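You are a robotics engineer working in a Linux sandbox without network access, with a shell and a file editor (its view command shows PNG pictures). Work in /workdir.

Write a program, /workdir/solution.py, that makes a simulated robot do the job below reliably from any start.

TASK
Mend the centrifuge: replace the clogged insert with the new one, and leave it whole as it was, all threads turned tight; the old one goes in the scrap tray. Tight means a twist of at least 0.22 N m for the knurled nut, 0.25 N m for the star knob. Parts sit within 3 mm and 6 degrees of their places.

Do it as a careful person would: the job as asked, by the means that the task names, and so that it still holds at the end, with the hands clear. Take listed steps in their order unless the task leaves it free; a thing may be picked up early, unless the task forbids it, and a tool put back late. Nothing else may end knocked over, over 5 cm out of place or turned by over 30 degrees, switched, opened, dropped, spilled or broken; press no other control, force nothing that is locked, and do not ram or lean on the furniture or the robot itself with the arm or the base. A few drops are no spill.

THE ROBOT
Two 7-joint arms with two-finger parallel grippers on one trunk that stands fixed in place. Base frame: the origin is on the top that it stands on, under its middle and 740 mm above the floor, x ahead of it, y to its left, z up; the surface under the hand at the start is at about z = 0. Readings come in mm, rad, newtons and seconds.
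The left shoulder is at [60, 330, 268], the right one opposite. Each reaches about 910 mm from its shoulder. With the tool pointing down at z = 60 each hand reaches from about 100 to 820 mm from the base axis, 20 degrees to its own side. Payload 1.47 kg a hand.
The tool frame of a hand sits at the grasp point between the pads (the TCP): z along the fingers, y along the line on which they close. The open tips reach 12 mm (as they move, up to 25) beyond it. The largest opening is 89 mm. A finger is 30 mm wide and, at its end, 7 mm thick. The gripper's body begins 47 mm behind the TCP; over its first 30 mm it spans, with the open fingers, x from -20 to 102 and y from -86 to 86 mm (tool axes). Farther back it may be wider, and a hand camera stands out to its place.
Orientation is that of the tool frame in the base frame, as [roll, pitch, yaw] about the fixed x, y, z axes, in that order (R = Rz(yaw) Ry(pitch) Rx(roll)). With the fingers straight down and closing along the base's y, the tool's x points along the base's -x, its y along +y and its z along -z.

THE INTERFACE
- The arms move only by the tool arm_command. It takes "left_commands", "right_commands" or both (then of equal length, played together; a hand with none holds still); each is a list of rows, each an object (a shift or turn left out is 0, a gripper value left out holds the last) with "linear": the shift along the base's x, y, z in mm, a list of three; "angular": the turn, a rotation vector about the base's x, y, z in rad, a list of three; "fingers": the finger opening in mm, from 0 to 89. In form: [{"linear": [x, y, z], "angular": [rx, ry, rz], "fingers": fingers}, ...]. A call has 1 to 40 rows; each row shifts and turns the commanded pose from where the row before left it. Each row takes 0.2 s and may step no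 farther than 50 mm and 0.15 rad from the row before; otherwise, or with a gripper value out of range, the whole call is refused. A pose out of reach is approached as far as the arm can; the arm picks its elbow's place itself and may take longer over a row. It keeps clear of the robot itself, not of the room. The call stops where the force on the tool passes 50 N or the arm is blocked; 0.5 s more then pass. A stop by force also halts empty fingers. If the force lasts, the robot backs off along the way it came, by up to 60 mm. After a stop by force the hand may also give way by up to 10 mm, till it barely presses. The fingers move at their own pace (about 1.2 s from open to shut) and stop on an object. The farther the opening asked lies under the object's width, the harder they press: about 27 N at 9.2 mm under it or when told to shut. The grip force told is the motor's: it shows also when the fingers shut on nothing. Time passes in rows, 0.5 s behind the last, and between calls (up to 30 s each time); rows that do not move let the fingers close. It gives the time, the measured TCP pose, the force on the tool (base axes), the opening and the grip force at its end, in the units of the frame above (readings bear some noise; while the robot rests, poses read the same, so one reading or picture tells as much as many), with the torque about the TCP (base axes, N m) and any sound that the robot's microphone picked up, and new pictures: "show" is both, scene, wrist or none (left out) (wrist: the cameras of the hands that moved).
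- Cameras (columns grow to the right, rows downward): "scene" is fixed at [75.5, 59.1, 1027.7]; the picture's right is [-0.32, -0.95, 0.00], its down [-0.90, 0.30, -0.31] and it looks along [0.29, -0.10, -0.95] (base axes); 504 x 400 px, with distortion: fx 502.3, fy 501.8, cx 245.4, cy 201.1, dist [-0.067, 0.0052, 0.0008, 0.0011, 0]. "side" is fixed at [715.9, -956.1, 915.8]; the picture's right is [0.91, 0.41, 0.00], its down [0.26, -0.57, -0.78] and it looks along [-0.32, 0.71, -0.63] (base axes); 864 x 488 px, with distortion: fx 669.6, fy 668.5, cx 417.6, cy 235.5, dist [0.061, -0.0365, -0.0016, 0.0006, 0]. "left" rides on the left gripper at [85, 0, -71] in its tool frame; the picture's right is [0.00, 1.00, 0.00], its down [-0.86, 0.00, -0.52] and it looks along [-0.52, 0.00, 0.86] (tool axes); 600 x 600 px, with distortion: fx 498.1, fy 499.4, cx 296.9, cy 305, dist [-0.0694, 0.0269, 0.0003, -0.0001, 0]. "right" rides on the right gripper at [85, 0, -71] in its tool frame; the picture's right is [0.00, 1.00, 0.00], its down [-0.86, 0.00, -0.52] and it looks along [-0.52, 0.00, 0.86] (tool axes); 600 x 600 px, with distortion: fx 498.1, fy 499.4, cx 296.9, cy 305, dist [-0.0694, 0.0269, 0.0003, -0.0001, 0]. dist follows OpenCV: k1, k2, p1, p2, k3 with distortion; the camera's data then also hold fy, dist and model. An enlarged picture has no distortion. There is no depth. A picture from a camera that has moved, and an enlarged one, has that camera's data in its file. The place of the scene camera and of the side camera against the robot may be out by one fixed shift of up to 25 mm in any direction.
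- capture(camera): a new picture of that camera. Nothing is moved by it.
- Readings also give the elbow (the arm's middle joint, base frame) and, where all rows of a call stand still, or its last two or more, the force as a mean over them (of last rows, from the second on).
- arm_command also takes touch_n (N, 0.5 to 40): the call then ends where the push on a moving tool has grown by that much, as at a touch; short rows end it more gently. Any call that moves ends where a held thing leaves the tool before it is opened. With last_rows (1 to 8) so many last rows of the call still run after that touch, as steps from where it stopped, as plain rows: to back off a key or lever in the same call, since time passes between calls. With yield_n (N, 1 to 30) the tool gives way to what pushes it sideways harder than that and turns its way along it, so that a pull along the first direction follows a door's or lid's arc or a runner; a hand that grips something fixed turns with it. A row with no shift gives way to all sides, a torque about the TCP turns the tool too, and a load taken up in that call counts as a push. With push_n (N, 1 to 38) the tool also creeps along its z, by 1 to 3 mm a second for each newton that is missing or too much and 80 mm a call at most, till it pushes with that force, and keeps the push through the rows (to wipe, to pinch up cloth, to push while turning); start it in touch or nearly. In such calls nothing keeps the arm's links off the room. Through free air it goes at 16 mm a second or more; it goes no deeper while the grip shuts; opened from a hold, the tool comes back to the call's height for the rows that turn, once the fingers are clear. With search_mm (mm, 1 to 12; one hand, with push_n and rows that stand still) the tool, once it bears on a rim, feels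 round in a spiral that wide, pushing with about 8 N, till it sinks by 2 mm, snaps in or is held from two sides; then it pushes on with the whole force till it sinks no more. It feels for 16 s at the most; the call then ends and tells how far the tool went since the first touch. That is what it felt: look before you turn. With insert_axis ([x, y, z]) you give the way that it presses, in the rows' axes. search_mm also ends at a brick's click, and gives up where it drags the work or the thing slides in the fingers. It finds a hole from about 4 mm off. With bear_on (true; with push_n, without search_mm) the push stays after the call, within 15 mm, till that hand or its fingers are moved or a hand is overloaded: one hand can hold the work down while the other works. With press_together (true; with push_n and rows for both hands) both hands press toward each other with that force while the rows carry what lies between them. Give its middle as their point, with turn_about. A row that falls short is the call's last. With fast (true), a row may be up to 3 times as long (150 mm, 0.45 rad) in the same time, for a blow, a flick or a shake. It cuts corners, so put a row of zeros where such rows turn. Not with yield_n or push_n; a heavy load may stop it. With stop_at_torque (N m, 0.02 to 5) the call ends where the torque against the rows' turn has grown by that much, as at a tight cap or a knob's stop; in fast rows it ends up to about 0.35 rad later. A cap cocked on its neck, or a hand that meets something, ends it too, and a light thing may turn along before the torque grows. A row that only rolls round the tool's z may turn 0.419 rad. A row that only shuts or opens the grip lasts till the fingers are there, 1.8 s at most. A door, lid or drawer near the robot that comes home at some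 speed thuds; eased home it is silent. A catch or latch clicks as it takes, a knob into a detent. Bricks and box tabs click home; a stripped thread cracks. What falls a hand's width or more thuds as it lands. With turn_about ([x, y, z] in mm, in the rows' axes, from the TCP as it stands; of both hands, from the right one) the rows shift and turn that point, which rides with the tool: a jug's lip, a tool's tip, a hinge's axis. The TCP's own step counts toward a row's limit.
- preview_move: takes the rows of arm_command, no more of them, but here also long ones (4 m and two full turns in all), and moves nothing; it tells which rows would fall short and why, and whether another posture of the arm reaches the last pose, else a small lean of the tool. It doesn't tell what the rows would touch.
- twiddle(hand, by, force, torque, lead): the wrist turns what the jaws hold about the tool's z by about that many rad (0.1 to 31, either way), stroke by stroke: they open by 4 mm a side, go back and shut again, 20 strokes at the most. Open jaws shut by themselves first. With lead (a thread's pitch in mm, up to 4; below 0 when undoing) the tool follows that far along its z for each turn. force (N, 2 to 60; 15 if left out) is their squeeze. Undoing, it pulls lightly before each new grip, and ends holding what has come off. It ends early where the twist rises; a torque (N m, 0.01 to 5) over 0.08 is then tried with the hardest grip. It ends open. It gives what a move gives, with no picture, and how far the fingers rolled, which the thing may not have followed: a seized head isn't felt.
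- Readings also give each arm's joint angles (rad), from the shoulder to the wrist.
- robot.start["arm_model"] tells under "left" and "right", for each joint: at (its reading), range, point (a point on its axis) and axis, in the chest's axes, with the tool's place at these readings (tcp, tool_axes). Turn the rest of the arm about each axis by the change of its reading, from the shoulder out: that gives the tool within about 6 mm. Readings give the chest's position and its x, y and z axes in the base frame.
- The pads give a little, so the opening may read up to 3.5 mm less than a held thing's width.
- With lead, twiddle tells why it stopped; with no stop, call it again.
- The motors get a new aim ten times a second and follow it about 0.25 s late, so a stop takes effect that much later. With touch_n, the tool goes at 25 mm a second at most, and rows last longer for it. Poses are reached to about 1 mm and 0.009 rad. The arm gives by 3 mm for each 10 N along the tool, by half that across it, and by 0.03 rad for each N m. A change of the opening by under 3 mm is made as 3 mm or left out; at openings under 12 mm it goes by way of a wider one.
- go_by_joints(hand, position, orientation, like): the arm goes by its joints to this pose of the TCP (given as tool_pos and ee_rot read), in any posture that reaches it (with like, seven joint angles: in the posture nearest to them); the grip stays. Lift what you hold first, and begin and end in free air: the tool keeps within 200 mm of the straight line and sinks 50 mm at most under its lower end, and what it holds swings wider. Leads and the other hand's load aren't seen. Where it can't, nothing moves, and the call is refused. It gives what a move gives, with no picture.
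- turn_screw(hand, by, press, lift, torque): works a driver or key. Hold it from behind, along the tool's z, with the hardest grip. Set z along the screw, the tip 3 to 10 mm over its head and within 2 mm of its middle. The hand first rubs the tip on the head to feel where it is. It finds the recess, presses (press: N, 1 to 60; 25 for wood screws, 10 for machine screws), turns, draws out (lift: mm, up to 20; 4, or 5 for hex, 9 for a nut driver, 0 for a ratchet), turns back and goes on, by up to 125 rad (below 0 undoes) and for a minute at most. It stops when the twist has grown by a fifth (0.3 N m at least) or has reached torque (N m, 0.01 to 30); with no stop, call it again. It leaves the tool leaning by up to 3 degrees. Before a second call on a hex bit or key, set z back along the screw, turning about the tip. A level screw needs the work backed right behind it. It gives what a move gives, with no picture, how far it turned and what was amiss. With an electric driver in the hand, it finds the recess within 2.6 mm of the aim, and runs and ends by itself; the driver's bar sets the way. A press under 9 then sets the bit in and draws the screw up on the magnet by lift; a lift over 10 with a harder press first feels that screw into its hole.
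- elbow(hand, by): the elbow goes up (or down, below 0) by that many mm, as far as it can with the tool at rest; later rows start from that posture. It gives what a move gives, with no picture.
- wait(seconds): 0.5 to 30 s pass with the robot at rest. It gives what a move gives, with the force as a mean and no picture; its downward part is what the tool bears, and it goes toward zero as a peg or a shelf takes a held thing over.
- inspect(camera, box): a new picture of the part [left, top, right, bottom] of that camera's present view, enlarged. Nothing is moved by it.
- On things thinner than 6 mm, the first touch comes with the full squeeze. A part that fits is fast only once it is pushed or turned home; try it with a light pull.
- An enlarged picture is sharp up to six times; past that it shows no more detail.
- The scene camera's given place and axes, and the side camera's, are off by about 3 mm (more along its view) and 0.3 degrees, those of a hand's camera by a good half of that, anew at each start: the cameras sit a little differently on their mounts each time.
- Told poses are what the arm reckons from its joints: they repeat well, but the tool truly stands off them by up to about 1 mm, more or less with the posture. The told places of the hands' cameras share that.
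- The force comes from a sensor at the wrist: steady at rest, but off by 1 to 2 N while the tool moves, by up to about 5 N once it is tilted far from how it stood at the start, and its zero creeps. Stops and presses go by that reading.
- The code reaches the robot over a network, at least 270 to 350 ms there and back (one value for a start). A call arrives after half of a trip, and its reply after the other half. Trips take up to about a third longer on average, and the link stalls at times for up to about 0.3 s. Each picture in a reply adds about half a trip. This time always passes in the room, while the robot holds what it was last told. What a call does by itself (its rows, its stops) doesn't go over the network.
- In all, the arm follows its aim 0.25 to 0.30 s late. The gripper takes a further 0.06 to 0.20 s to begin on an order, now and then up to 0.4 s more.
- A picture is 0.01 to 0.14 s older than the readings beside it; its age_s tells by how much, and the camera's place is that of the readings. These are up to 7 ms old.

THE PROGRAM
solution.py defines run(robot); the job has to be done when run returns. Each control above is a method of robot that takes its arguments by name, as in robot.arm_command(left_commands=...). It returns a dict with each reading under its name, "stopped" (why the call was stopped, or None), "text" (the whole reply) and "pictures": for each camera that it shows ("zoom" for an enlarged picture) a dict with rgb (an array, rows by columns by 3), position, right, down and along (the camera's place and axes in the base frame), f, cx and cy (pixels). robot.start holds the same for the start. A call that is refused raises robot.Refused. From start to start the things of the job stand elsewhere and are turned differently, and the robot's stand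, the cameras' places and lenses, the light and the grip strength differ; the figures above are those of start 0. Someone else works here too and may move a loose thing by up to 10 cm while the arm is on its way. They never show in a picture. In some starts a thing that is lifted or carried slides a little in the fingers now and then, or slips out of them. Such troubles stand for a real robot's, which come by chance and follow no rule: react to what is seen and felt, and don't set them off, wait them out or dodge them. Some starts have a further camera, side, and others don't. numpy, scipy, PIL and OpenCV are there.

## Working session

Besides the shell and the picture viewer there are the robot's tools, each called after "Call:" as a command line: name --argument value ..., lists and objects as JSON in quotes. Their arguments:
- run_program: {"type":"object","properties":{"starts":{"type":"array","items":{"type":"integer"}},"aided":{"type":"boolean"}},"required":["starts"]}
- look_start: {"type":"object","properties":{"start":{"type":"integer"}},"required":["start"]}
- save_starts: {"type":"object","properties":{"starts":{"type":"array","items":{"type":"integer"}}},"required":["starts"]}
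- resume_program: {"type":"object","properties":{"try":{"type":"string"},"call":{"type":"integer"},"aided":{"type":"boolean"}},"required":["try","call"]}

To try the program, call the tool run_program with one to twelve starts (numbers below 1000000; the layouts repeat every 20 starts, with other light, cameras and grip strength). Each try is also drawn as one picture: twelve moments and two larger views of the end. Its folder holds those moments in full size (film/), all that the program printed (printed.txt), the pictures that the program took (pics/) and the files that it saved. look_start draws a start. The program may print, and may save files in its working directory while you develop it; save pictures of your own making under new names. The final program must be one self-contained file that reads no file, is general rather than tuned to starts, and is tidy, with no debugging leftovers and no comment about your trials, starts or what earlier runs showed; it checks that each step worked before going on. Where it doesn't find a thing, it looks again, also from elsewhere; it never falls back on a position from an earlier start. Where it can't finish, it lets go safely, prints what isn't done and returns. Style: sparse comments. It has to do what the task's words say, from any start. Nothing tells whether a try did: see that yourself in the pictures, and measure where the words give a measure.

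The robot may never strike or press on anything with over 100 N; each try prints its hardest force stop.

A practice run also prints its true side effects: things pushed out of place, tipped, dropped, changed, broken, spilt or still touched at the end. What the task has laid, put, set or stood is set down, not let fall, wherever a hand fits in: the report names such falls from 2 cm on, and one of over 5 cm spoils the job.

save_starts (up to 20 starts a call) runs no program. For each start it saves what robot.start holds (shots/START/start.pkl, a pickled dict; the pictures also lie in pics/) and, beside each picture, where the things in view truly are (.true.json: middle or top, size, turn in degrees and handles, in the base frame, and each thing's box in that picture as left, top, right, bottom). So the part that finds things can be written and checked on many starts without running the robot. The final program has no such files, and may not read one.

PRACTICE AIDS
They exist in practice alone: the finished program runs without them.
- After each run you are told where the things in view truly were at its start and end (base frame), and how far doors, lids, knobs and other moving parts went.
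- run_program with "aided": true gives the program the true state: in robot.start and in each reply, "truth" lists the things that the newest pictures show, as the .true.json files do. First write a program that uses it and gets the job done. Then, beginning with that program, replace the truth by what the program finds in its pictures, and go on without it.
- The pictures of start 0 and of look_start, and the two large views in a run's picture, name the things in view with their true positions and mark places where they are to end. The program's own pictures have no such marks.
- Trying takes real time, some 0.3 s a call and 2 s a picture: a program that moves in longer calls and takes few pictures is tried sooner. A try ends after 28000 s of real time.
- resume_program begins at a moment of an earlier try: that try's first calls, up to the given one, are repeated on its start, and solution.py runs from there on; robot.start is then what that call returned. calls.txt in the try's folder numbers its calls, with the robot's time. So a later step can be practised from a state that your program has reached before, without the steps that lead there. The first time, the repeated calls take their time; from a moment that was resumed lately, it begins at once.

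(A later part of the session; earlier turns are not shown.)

```bash
cd /workdir; cat src/c_table.py
```

```text
# ---------------------------------------------------------------- the table

@dataclass(frozen=True)
class Grasp:
    """The shut fingers stand width apart and end low above the part's foot."""
    width: float
    low: float
    opening: float
    tilt: float = 0.0
    PAD = 19  # from the middle of a slanted pad down to its corner

    @property
    def height(self):
        lean = np.radians(self.tilt)
        return self.low + finger_reach(self.width) * np.cos(lean) + 15 * abs(np.sin(lean))

    def tcp(self, foot, azimuth):
        lean = np.radians(self.tilt)
        back = finger_reach(self.width) * np.sin(lean) - 15 * np.sign(lean) * (np.cos(lean) - 1 + abs(self.tilt) / 45)
        return foot + self.height * UP - back * heading(azimuth)

    def room(self, foot, azimuth):
        """The underside of the open gripper."""
        return self.tcp(foot, azimuth) + underside(gripper_points(self.opening) @ orient(azimuth, self.tilt).T)


@dataclass(eq=False)
class Part:
    """waist is the width and height to take it by when it has tumbled; nip is the last turn, once it is tight."""
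    name: str
    shape: Lathe
    seat: float
    grasp: Grasp
    waist: tuple
    torque: float = 0.0
    nip: float = 0.0
    pose: Pose = None
    setbacks: int = 0

    @property
    def middle(self):
        return self.pose.place(self.shape.height / 2 * UP)

    @property
    def tumbled(self):
        return self.pose.lean > 45

    def grasps(self):
        """Other ways to take hold, for a cramped place or a tumbled part."""
        if self.tumbled:
            width, level = self.waist
            return [Grasp(width, level - Grasp.PAD, min(width + 28, 89), tilt) for tilt in (45, -45, 25, -25, 0)]
        width, low = self.grasp.width, self.grasp.low
        tilts = sorted((0, 20, -20, 35, -35), key=lambda tilt: abs(abs(tilt) - self.pose.lean))
        return [Grasp(width, level, width + 18, tilt)
                for level in (low, low + 5) if level < self.shape.height - 4 for tilt in tilts]

    def foot(self, grasp):
        """Where it would have to stand upright to be taken in the same way as it must be now."""
        if self.tumbled:
            waist = self.pose.place((grasp.low + grasp.PAD) * UP)
            return at(waist, max(waist[2] - grasp.PAD, max(self.shape.extent(self.pose)[0], 0) + 2.5) - grasp.low)
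        lean, top = self.pose.lean, self.pose.axes[:, 2]
        if lean < 10:
            neck = self.pose.place(grasp.low * UP)
            return at(neck, max(neck[2] - grasp.low, 0))
        ahead, tilt = -unit(at(top, 0)), abs(grasp.tilt)
        own, plain = [replace(grasp, tilt=t).tcp(np.zeros(3), 0) for t in (tilt - lean, tilt)]
        foot = self.pose.foot + own[0] * unit(ahead - (ahead @ top) * top) + own[2] * top - plain[0] * ahead
        return at(foot, max(foot[2] - plain[2], 1.5 - grasp.low))


def make_parts():
    """The stack from the top down, then the new insert. The deep parts are held aslant, beside the spindle."""
    return [Part("star knob", KNOB, KNOB_SEAT, Grasp(42.4, 3.4, 72), (42.4, 20), torque=0.25, nip=13),
            Part("outer cover", COVER, COVER_SEAT, Grasp(42, 129.4, 68), (42, 147)),
            Part("thrust collar", COLLAR, 135, Grasp(29, 1.8, 55), (29, 15)),
            Part("knurled nut", NUT, NUT_SEAT, Grasp(37, 2.8, 60), (37, 18), torque=0.22, nip=60),
            Part("rotor cover", BOWL, 38, Grasp(36, 78.8, 60), (73, 45)),
            Part("separator cone", CONE, 85, Grasp(30, 12.4, 55, 45), (60, 1)),
            Part("clogged insert", INSERT, 40, Grasp(64, 11, 89, 45), (64, 25)),
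            Part("new insert", INSERT, 40, Grasp(64, 11, 89, 45), (64, 25))]


class Relief:
    """Heights above the table on a grid, and how far things stay clear of them."""
    CELL, CORNER, SIZE = 5.0, np.array([-250.0, -950.0]), (250, 380)
    XY = CORNER + CELL * np.stack(np.meshgrid(*map(np.arange, SIZE), indexing="ij"), axis=-1)

    def __init__(self, heights=None):
        self.heights = np.zeros(self.SIZE) if heights is None else heights.copy()
        self.levels = self.distances = None

    @classmethod
    def cells(cls, points):
        index = np.clip((points[..., :2] - cls.CORNER) / cls.CELL + 0.5, 0, np.array(cls.SIZE) - 1).astype(np.int32)
        return index[..., 0], index[..., 1]

    @classmethod
    def within(cls, centre, radius):
        return np.hypot(cls.XY[..., 0] - centre[0], cls.XY[..., 1] - centre[1]) <= radius

    def lift(self, where, height):
        self.heights[where] = np.maximum(self.heights[where], height)

    def clearance(self, points):
        """Level distance from a set of points to whatever stands as high as they do."""
        if self.levels is None:
            self.levels = np.unique(self.heights[self.heights > 0])
            self.distances = np.array([cv2.distanceTransform(np.uint8(self.heights < level), cv2.DIST_L2, 5)
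                                       for level in self.levels] + [np.full(self.SIZE, 200, np.float32)]) * self.CELL
        return self.distances[(np.searchsorted(self.levels, points[..., 2] - 2), *self.cells(points))].min(axis=-1)


def underside(points):
    """Keeps the lowest point of each small column."""
    points = points[np.argsort(points[:, 2])]
    return points[np.unique(np.round(points[:, :2] / 12), axis=0, return_index=True)[1]]


def turned(points, azimuths):
    c, s = heading(azimuths)[..., :1], heading(azimuths)[..., 1:2]
    x, y, z = points.T
    return np.stack([c * x - s * y, s * x + c * y, 0 * c + z], axis=-1)


class Table:
    """What is known of the things on the table."""
    TALL, FITTING = 290.0, 23.0
    POSTS = ((-10, 0, 42), (60, 330, 85), (60, -330, 85))  # x, y, radius: the mast and the arms' feet
    MAST_FOOT = ((0, 0, 62, 65), (50, 0, 46, 125))  # x, y, radius, height

    def __init__(self, parts):
        self.parts, self.axis, self.tray = parts, None, None
        self.fixed = np.zeros(Relief.SIZE)
        self.colour, self.shunned = None, []

    def bare(self, view):
        """The pixels that show the table's top."""
        warmth, green = view.warmth - self.colour[0], view.green - self.colour[1]
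        return (warmth > -0.05 - 0.32 * abs(self.colour[0])) & (warmth < 0.35) & (np.abs(green) < 0.07)

    def chart(self, views, plate):
        """Takes whatever hides the table's top, and is no known thing, for a tall obstacle."""
        self.colour = [np.median(np.concatenate([getattr(view, k)[~view.covered] for view in views]))
                       for k in ("warmth", "green")]
        floor = np.dstack([Relief.XY, np.zeros(Relief.SIZE)])
        seen, bare, busy = np.zeros((3, *Relief.SIZE), bool)
        known = Relief.within(self.axis, PLATE.radius + 10) | Relief.within((20, 0), 130)
        for x, y, radius in self.POSTS:
            known |= Relief.within((x, y), radius)
        things = [(part.shape, part.pose) for part in self.parts if part.pose] + [(TRAY, self.tray)]
        for view in views:
            row, col, shown = view.lookup(floor)
            seen |= shown
            bare |= shown & self.bare(view)[row, col]
            busy |= shown & (cv2.dilate(view.edge_maps().max(axis=0), np.ones((5, 5)))[row, col] > 0.75)
            for shape, pose in things:
                known |= shown & view.outline_mask(view.edges_of(shape, pose, 6)[0], 7)[row, col]
        strange = cv2.morphologyEx(np.uint8(seen & ~bare & ~known), cv2.MORPH_OPEN, np.ones((3, 3), np.uint8))
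        _, labels, stats, _ = cv2.connectedComponentsWithStats(strange)
        boxes = np.isin(labels, np.flatnonzero((stats[:, 4] > 80) & (stats[:, 4] < 500)))
        relief = Relief()
        relief.lift(~seen & ~known, 60)
        relief.lift(cv2.distanceTransform(np.uint8(~boxes), cv2.DIST_L2, 5) < 7, 100)  # shaded sides pass for wood
        relief.lift(cv2.morphologyEx(strange, cv2.MORPH_CLOSE, np.ones((9, 9), np.uint8)) > 0, self.TALL)
        relief.heights[self.next_bench(seen, bare, busy)] = 3
        u, v = np.moveaxis(np.abs(plate.own(floor)), -1, 0)[:2]
        slab, bolts, fittings = (u < 81) & (v < 63), np.hypot(u - 68, v - 50) < 9, (u < 75) & (v < 11)
        for where, height in ((slab, 6), (bolts, 11), (fittings, self.FITTING), (Relief.within(self.axis, 55), 28)):
            relief.lift(where, height)
        self.fixed = relief.heights

    @staticmethod
    def next_bench(seen, bare, busy):
        """The cells beyond the table's sides that show nothing but a plain surface."""
        _, _, stats, _ = cv2.connectedComponentsWithStats(cv2.erode(np.uint8(bare), np.ones((3, 3), np.uint8)))
        first, _, width = stats[1 + stats[1:, 4].argmax(), :3]
        beyond = np.abs(np.arange(Relief.SIZE[1]) - first - width / 2) - width / 2
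        things = cv2.morphologyEx(np.uint8(busy & (beyond > 6)), cv2.MORPH_CLOSE, np.ones((15, 15), np.uint8))
        return seen & (beyond > -1) & (cv2.distanceTransform(1 - things, cv2.DIST_L2, 5) > 4)

    def on_spindle(self, pose):
        return gap(pose.foot, self.axis) < 45 and pose.foot[2] > 20

    def stacked(self, pose):
        return gap(pose.foot, self.axis) < 8 and pose.foot[2] > 20 and pose.lean < 6

    def in_fitting(self, point):
        """The centrifuge's pipe caps look much like the collar."""
        return self.fixed[Relief.cells(point)] == self.FITTING and point[2] < self.FITTING

    def in_tray(self, pose):
        return np.abs(self.tray.own(pose.place(20 * UP))[:2]).max() < TRAY.half[0] - 20 and pose.foot[2] < 40

    def stands_free(self, part):
        """Tells whether a part surely stands on its foot on the table, and on nothing else."""
        pose = part.pose
        return (pose.lean < 8 and not self.in_tray(pose)
                and self.relief([part]).clearance(at(pose.foot, 3)[None]) > part.shape.radius + 2)

    def blanked(self, view, skip):
        """The view without the known parts, so that they are not taken for another."""
        view = view.without(BASE, upright(self.axis))
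        for part in self.parts:
            if part.pose and part not in skip:
                view = view.without(part.shape, part.pose)
        return view

    def relief(self, skip=(), stray=0.0, spindle=True, posts=True, trim=0):
        """stray widens the loose things, which someone may have moved; trim cuts cells off the vague obstacles."""
        relief = Relief(np.where(self.fixed < 60, self.fixed, cv2.erode(self.fixed, np.ones((2 * trim + 1,) * 2))))
        for x, y, radius, height in self.MAST_FOOT:
            relief.lift(Relief.within((x, y), radius), height)
        if spindle and self.axis is not None:
            relief.lift(Relief.within(self.axis, 39), 40)
            relief.lift(Relief.within(self.axis, 13), SPINDLE_TIP)
        for x, y, radius in self.POSTS:
            if posts:
                relief.lift(Relief.within((x, y), radius), 600)
        if self.tray:
            out = np.abs((Relief.XY - self.tray.foot[:2]) @ self.tray.axes[:2, :2]).max(axis=-1) - TRAY.half[0]
            relief.lift((out < 2 + stray) & (out > -6 - stray), TRAY.height)
        for part in self.parts:
            if part.pose and part not in skip and (spindle or not self.on_spindle(part.pose)):
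                pose, shape = part.pose, part.shape
                radius = shape.radius + 2 + (0 if self.on_spindle(pose) else stray)
                for point in pose.place(np.linspace(0, shape.height, 4)[:, None] * UP):
                    relief.lift(Relief.within(point, radius), round(shape.extent(pose)[1]))
        return relief

    @staticmethod
    def track(hand, goal, azimuth, tilt, turning, bulge):
        """Rows of x, y, azimuth and tilt that lead round the shoulder; the tool turns on the given part of the way."""
        far = [gap(p, hand.shoulder) for p in (hand.position, goal)]
        bearing = [hand.bearing(p) for p in (hand.position, goal)]
        roll = [hand.azimuth - bearing[0], azimuth - bearing[1]]
        s = np.linspace(0, 1, 400)
        turn = np.interp(s, turning, [0, 1])
        tilts = np.interp(turn, [0, 1], [hand.tilt, tilt])
        if abs(roll[1] - roll[0]) > 70 and (slanted(hand.tilt) or slanted(tilt)):
            tilts = np.interp(turn, [0, 0.3, 0.7, 1], [hand.tilt, 0, 0, tilt])
            roll = np.interp(turn, [0.15 * slanted(hand.tilt), 1 - 0.15 * slanted(tilt)], roll)
        else:
            roll = np.interp(turn, [0, 1], roll)
        bearing, far = np.interp(s, [0, 1], bearing), np.interp(s, [0, 1], far)
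        xy = (hand.shoulder + far[:, None] * heading(bearing))[:, :2]
        xy += np.outer(4 * s * (1 - s), bulge * unit(xy[-1] - xy[0])[::-1] * [1, -1])
        path = np.c_[xy, bearing + roll, tilts]
        effort = np.r_[0, np.cumsum(np.maximum(np.hypot(*np.diff(xy, axis=0).T).clip(1e-6) / 30,
                                               np.hypot(*np.diff(path[:, 2:], axis=0).T) / 7.5))]
        marks = np.linspace(0, effort[-1], int(effort[-1]) + 2)
        return np.stack([np.interp(marks, effort, column) for column in path.T], axis=1)

    def routes(self, hand, goal, azimuth, tilt, opening=None):
        """Lists of poses that lead over everything to goal: the one that keeps a load lowest, and the plain one."""
        start, points = hand.position, hand.points(opening)
        relief = self.relief([hand.load], stray=15 if hand.load else 100, posts=False)
        relief.heights[Relief.within(hand.shoulder, 130)] = 0
        heights = cv2.dilate(relief.heights, np.ones((5, 5), np.uint8))
        ways = [((0, 1), 0)]
        if hand.load:
            ways = product(((0, 1), (0, 0.1), (0.2, 0.4), (0.4, 0.6), (0.6, 0.8), (0.9, 1)), (0, -60, 60))
        routes = []
        for turning, bulge in ways:
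            path = self.track(hand, goal, azimuth, tilt, turning, bulge)
            swept = np.array([at(pose, 0) + points @ orient(*pose[2:]).T for pose in path])
            if any(y * hand.sign <= 0 and np.hypot(swept[1:, :, 0] - x, swept[1:, :, 1] - y).min() < radius - 10
                   for x, y, radius in self.POSTS):
                continue
            if slanted(hand.tilt) or slanted(tilt):
                for middle, radius in hand.forearm(path[:, :3] * [1, 1, 0], path[:, 2], path[:, 3:]):
                    disc = [r * heading(a) for r in (radius - 10, radius / 2) for a in range(0, 360, 20)]
                    swept = np.hstack([swept, middle[:, None] + disc + 10 * UP])
            need = (heights[Relief.cells(swept)] + 18 - swept[..., 2]).max(axis=1)
            need = maximum_filter1d(need, 3 if hand.load else 5)
            need = np.maximum(need, min(start[2], goal[2]) if hand.load else np.linspace(start[2], goal[2], len(path)))
            need[[0, -1]] = np.maximum(need[[0, -1]], [start[2], goal[2]])
            levels = np.minimum(np.maximum.accumulate(need), np.maximum.accumulate(need[::-1])[::-1])
            steep = np.abs(np.diff(np.r_[start[2], levels])) > 45
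            poses = [(at(pose, z), *pose[2:]) for pose, z in zip(path, levels)]
            poses = [pose for pose, count in zip(poses, 1 + steep + np.r_[steep[1:], 0]) for _ in range(count)]
            routes.append((np.clip(levels - levels.min() - 20, 3, 80).sum() + (len(routes) > 0) * 40, poses))
        best = min(range(len(routes)), key=lambda k: routes[k][0], default=0)
        return [routes[k][1] for k in sorted({0, best}, reverse=True) if routes]

    def stances(self, hand, feet, grasp, relief, margin=8, facing=None):
        """For each foot: azimuths to work from, and a mark for each that is below zero where it won't do."""
        rolls = np.arange(-150, 151, 15.0)
        awkward = np.abs(np.abs(rolls) - 100) / 8 if abs(grasp.tilt) > 30 else np.abs(rolls) / 30
        azimuths = hand.neutral(feet)[:, None] + rolls
        if facing is not None:
            azimuths = nearest(facing, azimuths, 15)
        tcp = grasp.tcp(feet[:, None], azimuths)
        points = hand.points(grasp.opening) if grasp is hand.grasp else gripper_points(grasp.opening)
        points = underside(points @ orient(0, grasp.tilt).T)
        clear = np.stack([relief.clearance(tcp[:, k, None] + turned(points, azimuths[:, k]))
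                          for k in range(len(rolls))], axis=1)
        usable = hand.reaches(tcp, azimuths, grasp.tilt) & hand.reaches(tcp + 130 * UP, azimuths, grasp.tilt)
        if grasp.tilt:
            things = Relief(relief.heights * (relief.heights <= self.TALL))
            for middle, radius in hand.forearm(tcp, azimuths, grasp.tilt):
                usable &= things.clearance(middle[..., None, :]) > radius
        return azimuths, np.where(usable & (clear >= margin), 20 + np.minimum(clear, 40) - awkward, -1)

    def azimuths(self, hand, foot, grasp, relief, margin=8, facing=None):
        azimuths, marks = self.stances(hand, foot[None], grasp, relief, margin, facing)
        return [azimuths[0, k] for k in np.argsort(-marks[0]) if marks[0, k] > 0]

    def approaches(self, hand, part, grasp, margin=8):
        """Stances to take a loose part from: along its axis if it leans or lies. Setbacks loosen the demands."""
        foot, top = part.foot(grasp), part.pose.axes[:, 2]
        relief = self.relief([part], trim=4 * min(part.setbacks, 2))
        if 10 < part.pose.lean < 165 and part.setbacks < 3:
            facing = np.degrees(np.arctan2(top[1], top[0])) + 180 * (grasp.tilt >= 0)
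            azimuths = [azimuth for side in ((0,) if grasp.tilt else (0, 180))
                        for azimuth in self.azimuths(hand, foot, grasp, relief, margin, facing)
                        if abs(nearest(facing + side, azimuth) - azimuth) < 1]
        elif part.shape is KNOB:
            azimuths = [azimuth for azimuth in self.azimuths(hand, foot, grasp, relief, margin, part.pose.yaw)
                        if abs(nearest(part.pose.yaw, azimuth, 60) - azimuth) < 1]
        else:
            azimuths = self.azimuths(hand, foot, grasp, relief, margin)
        return [(grasp.tcp(foot, azimuth), azimuth) for azimuth in azimuths]

    def landings(self, hand, spot, relief):
        """Stances to put the held part down from. One that is laid on its side has to be taken again aslant."""
        grasp = hand.grasp
        azimuths, top = self.azimuths(hand, spot, grasp, relief), hand.load_at(grasp.tilt).axes[0, 2]
        if abs(top) > 0.78:
            again = self.azimuths(hand, spot, Grasp(grasp.width, 5, 89, -45 * np.sign(top)), relief)
            azimuths.sort(key=lambda azimuth: (again + [azimuth]).index(azimuth))
        return [(grasp.tcp(spot, azimuth), azimuth) for azimuth in azimuths]

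    def free_spots(self, part, uses, needed, relief, space):
        """Places to stand a part, best first, where each (hand, grasp) in uses can get at it."""
        feet = np.array([(x, y, 0.0) for x in np.arange(100, 700, 25) for y in np.arange(-750, 600, 25)])
        room = relief.clearance(feet[:, None]) - part.shape.radius
        good = room > space
        for points in needed:
            low = points[points[:, 2] < part.shape.height + 20]
            if len(low):
                good &= np.linalg.norm(feet[:, None, :2] - low[:, :2], axis=2).min(axis=1) > part.shape.radius + 25
        for foot in self.shunned:
            good &= np.linalg.norm(feet - foot, axis=1) > 60
        for hand, _ in uses:
            good &= np.abs(np.hypot(*(feet - hand.shoulder)[:, :2].T) - 440) < 190
        feet, room = feet[good], room[good]
        marks = np.minimum(room, 70) - 0.12 * np.hypot(*(feet - self.axis)[:, :2].T)
        marks += 0.25 * np.minimum(relief.clearance(feet[:, None] + 200 * UP), 160)
        start = self.axis + 100 * unit(feet - self.axis)
        way = np.moveaxis(np.linspace(start, feet, 12), 0, 1) + 12 * UP
        marks += 0.5 * np.minimum(relief.clearance(way) - part.shape.radius, 0)
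        for hand, grasp in uses:
            stances = self.stances(hand, feet, grasp, relief)[1]
            best, choice = stances.max(axis=1), (stances > 0).sum(axis=1)
            marks += np.where(best > 0, best, -1e6) + 5 * np.minimum(choice, 5)
            marks -= 0.25 * np.maximum(np.hypot(*(feet - hand.shoulder)[:, :2].T) - 500, 0)
        return [feet[k] for k in np.argsort(-marks) if marks[k] > -1e5]
```

Call:
run_program --starts '[113,114,115,116,117,118,119,120,121,122,123,124]' --aided false

```text
start 113: the program ran to its end; ended at 1183 s after 521 calls; force stops 0; side effects: none; picture: runs/036_start113/film.png
truly, at the start (base frame, mm): new insert middle [210.0, 218.0, 27.0], turned 162.0 degrees; outer cover middle [270.0, -50.0, 99.0], turned -90.0 degrees; star knob middle [270.0, -50.0, 180.0], turned -90.0 degrees; scrap tray top [288.0, -416.0, 4.0], turned -123.0 degrees; leaflet middle [539.0, 145.0, 133.0], turned -101.0 degrees
truly, at the end (base frame, mm): new insert middle [270.0, -50.0, 67.0], turned 156.0 degrees; outer cover middle [270.0, -50.0, 99.0], turned -103.0 degrees; star knob middle [270.0, -50.0, 180.0], turned 11.0 degrees; clogged insert middle [290.0, -413.0, 31.0], turned 47.0 degrees; scrap tray top [288.0, -416.0, 4.0], turned -123.0 degrees; rotor liner box middle [560.0, -470.0, 35.0], turned -76.0 degrees
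the thrust collar slipped out of the fingers; looking again
the outer cover slipped out of the fingers; looking again
The centrifuge is mended.
t 1182.7

start 114: the program ran to its end; ended at 1120 s after 480 calls; force stops 0; side effects: none; picture: runs/036_start114/film.png
truly, at the start (base frame, mm): new insert middle [320.0, 116.0, 27.0], turned 49.0 degrees; outer cover middle [320.0, 0.0, 99.0], turned -90.0 degrees; star knob middle [320.0, 0.0, 180.0], turned -90.0 degrees; scrap tray top [361.0, -240.0, 4.0], turned -86.0 degrees; leaflet middle [524.0, 216.0, 133.0], turned -92.0 degrees
truly, at the end (base frame, mm): new insert middle [320.0, 0.0, 67.0], turned 100.0 degrees; outer cover middle [320.0, 0.0, 99.0], turned -91.0 degrees; star knob middle [320.0, 0.0, 180.0], turned 130.0 degrees; clogged insert middle [362.0, -245.0, 31.0], turned 25.0 degrees; scrap tray top [361.0, -240.0, 4.0], turned -86.0 degrees; rotor liner box middle [610.0, -420.0, 35.0], turned -76.0 degrees
The centrifuge is mended.
t 1119.9

start 115: the program ran to its end; ended at 1222 s after 564 calls; force stops 0; side effects: none; picture: runs/036_start115/film.png
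truly, at the start (base frame, mm): new insert middle [218.0, 196.0, 27.0], turned -133.0 degrees; outer cover middle [370.0, 0.0, 99.0], turned -90.0 degrees; star knob middle [370.0, 0.0, 180.0], turned -90.0 degrees; scrap tray top [350.0, -363.0, 4.0], turned -99.0 degrees; leaflet middle [610.0, 257.0, 133.0], turned -86.0 degrees; scrap tray middle [350.0, -363.0, 15.0], turned -99.0 degrees
truly, at the end (base frame, mm): new insert middle [370.0, 1.0, 67.0], turned -174.0 degrees; outer cover middle [370.0, 0.0, 99.0], turned -90.0 degrees; star knob middle [370.0, 0.0, 180.0], turned 128.0 degrees; clogged insert middle [352.0, -360.0, 31.0], turned 68.0 degrees; scrap tray top [350.0, -363.0, 4.0], turned -99.0 degrees; rotor liner box middle [660.0, -420.0, 35.0], turned -76.0 degrees; scrap tray middle [350.0, -363.0, 15.0], turned -99.0 degrees
the knurled nut is not where it was; looking again
The centrifuge is mended.
t 1222.2

start 116: the program ran to its end; ended at 1333 s after 629 calls; force stops 0; side effects: none; picture: runs/036_start116/film.png
truly, at the start (base frame, mm): new insert middle [302.0, 309.0, 27.0], turned -17.0 degrees; outer cover middle [370.0, 150.0, 99.0], turned -90.0 degrees; star knob middle [370.0, 150.0, 180.0], turned -90.0 degrees; scrap tray top [216.0, -196.0, 4.0], turned -72.0 degrees; leaflet middle [614.0, 260.0, 133.0], turned -76.0 degrees
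truly, at the end (base frame, mm): new insert middle [370.0, 150.0, 67.0], turned 61.0 degrees; outer cover middle [370.0, 150.0, 99.0], turned -89.0 degrees; star knob middle [370.0, 150.0, 180.0], turned -104.0 degrees; clogged insert middle [217.0, -196.0, 31.0], turned -92.0 degrees; scrap tray top [216.0, -196.0, 4.0], turned -72.0 degrees
the separator cone slipped out of the fingers; looking again
the knurled nut is not where it was; looking again
the knurled nut slipped out of the fingers; looking again
the knurled nut slipped out of the fingers; looking again
the outer cover slipped out of the fingers; looking again
The centrifuge is mended.
t 1332.5

start 117: the program ran to its end; ended at 1171 s after 485 calls; force stops 0; side effects: none; picture: runs/036_start117/film.png
truly, at the start (base frame, mm): new insert middle [224.0, 156.0, 27.0], turned 114.0 degrees; outer cover middle [270.0, 0.0, 99.0], turned -90.0 degrees; star knob middle [270.0, 0.0, 180.0], turned -90.0 degrees; scrap tray top [270.0, -310.0, 4.0], turned -115.0 degrees; leaflet middle [532.0, 117.0, 133.0], turned -84.0 degrees
truly, at the end (base frame, mm): new insert middle [270.0, 1.0, 67.0], turned 10.0 degrees; outer cover middle [270.0, 0.0, 99.0], turned -90.0 degrees; star knob middle [270.0, 0.0, 180.0], turned 78.0 degrees; clogged insert middle [270.0, -309.0, 31.0], turned 38.0 degrees; scrap tray top [270.0, -310.0, 4.0], turned -115.0 degrees; rotor liner box middle [560.0, -420.0, 35.0], turned -76.0 degrees
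The centrifuge is mended.
t 1170.5

start 118: the program ran to its end; ended at 1182 s after 528 calls; force stops 0; side effects: none; picture: runs/036_start118/film.png
truly, at the start (base frame, mm): new insert middle [185.0, 274.0, 27.0], turned -128.0 degrees; outer cover middle [320.0, 100.0, 99.0], turned -90.0 degrees; star knob middle [320.0, 100.0, 180.0], turned -90.0 degrees; scrap tray top [149.0, -143.0, 4.0], turned -118.0 degrees; leaflet middle [524.0, 282.0, 133.0], turned -89.0 degrees
truly, at the end (base frame, mm): new insert middle [320.0, 101.0, 67.0], turned 17.0 degrees; outer cover middle [320.0, 100.0, 99.0], turned -89.0 degrees; star knob middle [320.0, 100.0, 180.0], turned 20.0 degrees; clogged insert middle [147.0, -142.0, 31.0], turned 97.0 degrees; scrap tray top [149.0, -143.0, 4.0], turned -118.0 degrees
the rotor cover is not where it was; looking again
The centrifuge is mended.
t 1181.5

start 119: the program ran to its end; ended at 1214 s after 574 calls; force stops 0; side effects: none; picture: runs/036_start119/film.png
truly, at the start (base frame, mm): new insert middle [349.0, 321.0, 27.0], turned -124.0 degrees; outer cover middle [320.0, 100.0, 99.0], turned -90.0 degrees; star knob middle [320.0, 100.0, 180.0], turned -90.0 degrees; scrap tray top [146.0, -156.0, 4.0], turned -103.0 degrees; leaflet middle [576.0, 279.0, 133.0], turned -90.0 degrees; scrap tray middle [146.0, -156.0, 15.0], turned -103.0 degrees
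truly, at the end (base frame, mm): new insert middle [320.0, 100.0, 67.0], turned -122.0 degrees; outer cover middle [320.0, 100.0, 99.0], turned -89.0 degrees; star knob middle [320.0, 100.0, 180.0], turned 78.0 degrees; clogged insert middle [144.0, -153.0, 31.0], turned -55.0 degrees; scrap tray top [146.0, -156.0, 4.0], turned -103.0 degrees
the new insert slipped out of the fingers; looking again
the new insert slipped out of the fingers; looking again
the thrust collar slipped out of the fingers; looking again
The centrifuge is mended.
t 1213.7

start 120: the program ran to its end; ended at 1162 s after 487 calls; force stops 0; side effects: none; picture: runs/036_start120/film.png
truly, at the start (base frame, mm): new insert middle [356.0, 94.0, 27.0], turned 122.0 degrees; outer cover middle [370.0, -50.0, 99.0], turned -90.0 degrees; star knob middle [370.0, -50.0, 180.0], turned -90.0 degrees; scrap tray top [283.0, -279.0, 4.0], turned -51.0 degrees; scrap tray middle [283.0, -279.0, 15.0], turned -51.0 degrees; leaflet middle [618.0, 104.0, 133.0], turned -73.0 degrees
truly, at the end (base frame, mm): new insert middle [370.0, -49.0, 67.0], turned 124.0 degrees; outer cover middle [370.0, -50.0, 99.0], turned -90.0 degrees; star knob middle [370.0, -50.0, 180.0], turned -177.0 degrees; clogged insert middle [285.0, -282.0, 31.0], turned 31.0 degrees; scrap tray top [283.0, -279.0, 4.0], turned -51.0 degrees; rotor liner box middle [660.0, -470.0, 35.0], turned -76.0 degrees
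the separator cone is not where it was; looking again
The centrifuge is mended.
t 1162.2

start 121: the program ran to its end; ended at 1196 s after 510 calls; force stops 0; side effects: none; picture: runs/036_start121/film.png
truly, at the start (base frame, mm): new insert middle [206.0, 212.0, 27.0], turned -10.0 degrees; outer cover middle [370.0, 50.0, 99.0], turned -90.0 degrees; star knob middle [370.0, 50.0, 180.0], turned -90.0 degrees; scrap tray top [391.0, -257.0, 4.0], turned -90.0 degrees; leaflet middle [562.0, 333.0, 133.0], turned -81.0 degrees
truly, at the end (base frame, mm): new insert middle [370.0, 50.0, 67.0], turned -77.0 degrees; outer cover middle [370.0, 50.0, 99.0], turned -90.0 degrees; star knob middle [370.0, 50.0, 180.0], turned 70.0 degrees; clogged insert middle [392.0, -258.0, 31.0], turned -129.0 degrees; scrap tray top [391.0, -257.0, 4.0], turned -90.0 degrees
the rotor cover is not where it was; looking again
The centrifuge is mended.
t 1196.1

start 122: the program ran to its end; ended at 1160 s after 504 calls; force stops 0; side effects: none; picture: runs/036_start122/film.png
truly, at the start (base frame, mm): new insert middle [216.0, 128.0, 27.0], turned -12.0 degrees; outer cover middle [320.0, 100.0, 99.0], turned -90.0 degrees; star knob middle [320.0, 100.0, 180.0], turned -90.0 degrees; scrap tray top [166.0, -114.0, 4.0], turned -94.0 degrees; leaflet middle [528.0, 419.0, 133.0], turned -86.0 degrees; scrap tray middle [166.0, -114.0, 15.0], turned -94.0 degrees
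truly, at the end (base frame, mm): new insert middle [320.0, 100.0, 67.0], turned -115.0 degrees; outer cover middle [320.0, 100.0, 99.0], turned -89.0 degrees; star knob middle [320.0, 100.0, 180.0], turned 78.0 degrees; clogged insert middle [166.0, -116.0, 31.0], turned -85.0 degrees; scrap tray top [166.0, -114.0, 4.0], turned -94.0 degrees
the rotor cover is not where it was; looking again
The centrifuge is mended.
t 1160.1

start 123: the program ran to its end; ended at 1139 s after 469 calls; force stops 0; side effects: none; picture: runs/036_start123/film.png
truly, at the start (base frame, mm): new insert middle [325.0, 173.0, 27.0], turned -113.0 degrees; outer cover middle [220.0, 100.0, 99.0], turned -90.0 degrees; star knob middle [220.0, 100.0, 180.0], turned -90.0 degrees; scrap tray top [170.0, -140.0, 4.0], turned -105.0 degrees; leaflet middle [504.0, 252.0, 133.0], turned -93.0 degrees; rotor liner box middle [510.0, -320.0, 35.0], turned -76.0 degrees
truly, at the end (base frame, mm): new insert middle [220.0, 100.0, 67.0], turned 47.0 degrees; outer cover middle [220.0, 100.0, 99.0], turned -93.0 degrees; star knob middle [220.0, 100.0, 180.0], turned 88.0 degrees; clogged insert middle [169.0, -138.0, 31.0], turned -85.0 degrees; scrap tray top [170.0, -140.0, 4.0], turned -105.0 degrees; rotor liner box middle [510.0, -320.0, 35.0], turned -76.0 degrees
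The centrifuge is mended.
t 1138.8

start 124: the program ran to its end; ended at 1312 s after 605 calls; force stops 0; side effects: none; picture: runs/036_start124/film.png
truly, at the start (base frame, mm): new insert middle [411.0, 277.0, 27.0], turned -63.0 degrees; outer cover middle [370.0, 150.0, 99.0], turned -90.0 degrees; star knob middle [370.0, 150.0, 180.0], turned -90.0 degrees; scrap tray top [193.0, -173.0, 4.0], turned -58.0 degrees
truly, at the end (base frame, mm): new insert middle [370.0, 150.0, 67.0], turned 54.0 degrees; outer cover middle [370.0, 150.0, 99.0], turned -90.0 degrees; star knob middle [370.0, 150.0, 180.0], turned -41.0 degrees; clogged insert middle [192.0, -175.0, 31.0], turned -83.0 degrees; scrap tray top [193.0, -173.0, 4.0], turned -58.0 degrees
the rotor cover slipped out of the fingers; looking again
the outer cover is not where it was; looking again
the outer cover slipped out of the fingers; looking again
The centrifuge is mended.
t 1311.7
```

View /workdir/runs/036_start116/film.png

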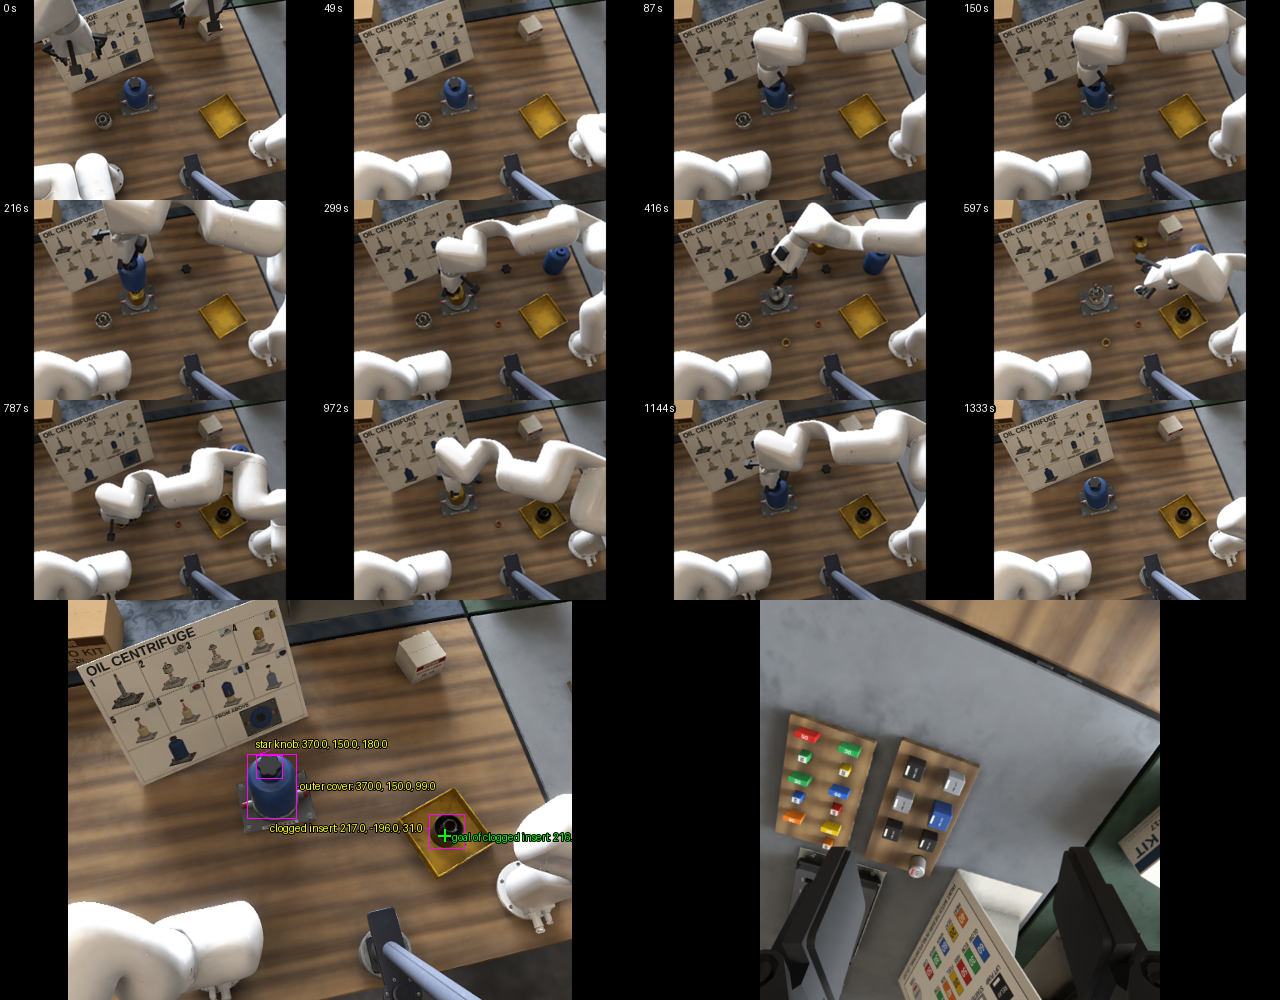

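```bash
cd /workdir; for s in 113 116 119 124; do echo == $s; cat runs/036_start$s/printed.txt; done; ls runs/036_start116; grep -c . runs/036_start116/log.txt
```

```text
== 113
the thrust collar slipped out of the fingers; looking again
the outer cover slipped out of the fingers; looking again
The centrifuge is mended.
t 1182.7
== 116
the separator cone slipped out of the fingers; looking again
the knurled nut is not where it was; looking again
the knurled nut slipped out of the fingers; looking again
the knurled nut slipped out of the fingers; looking again
the outer cover slipped out of the fingers; looking again
The centrifuge is mended.
t 1332.5
== 119
the new insert slipped out of the fingers; looking again
the new insert slipped out of the fingers; looking again
the thrust collar slipped out of the fingers; looking again
The centrifuge is mended.
t 1213.7
== 124
the rotor cover slipped out of the fingers; looking again
the outer cover is not where it was; looking again
the outer cover slipped out of the fingers; looking again
The centrifuge is mended.
t 1311.7
calls.txt
dump.pkl
film
film.png
log.txt
pics
printed.txt
solution.py
778
```

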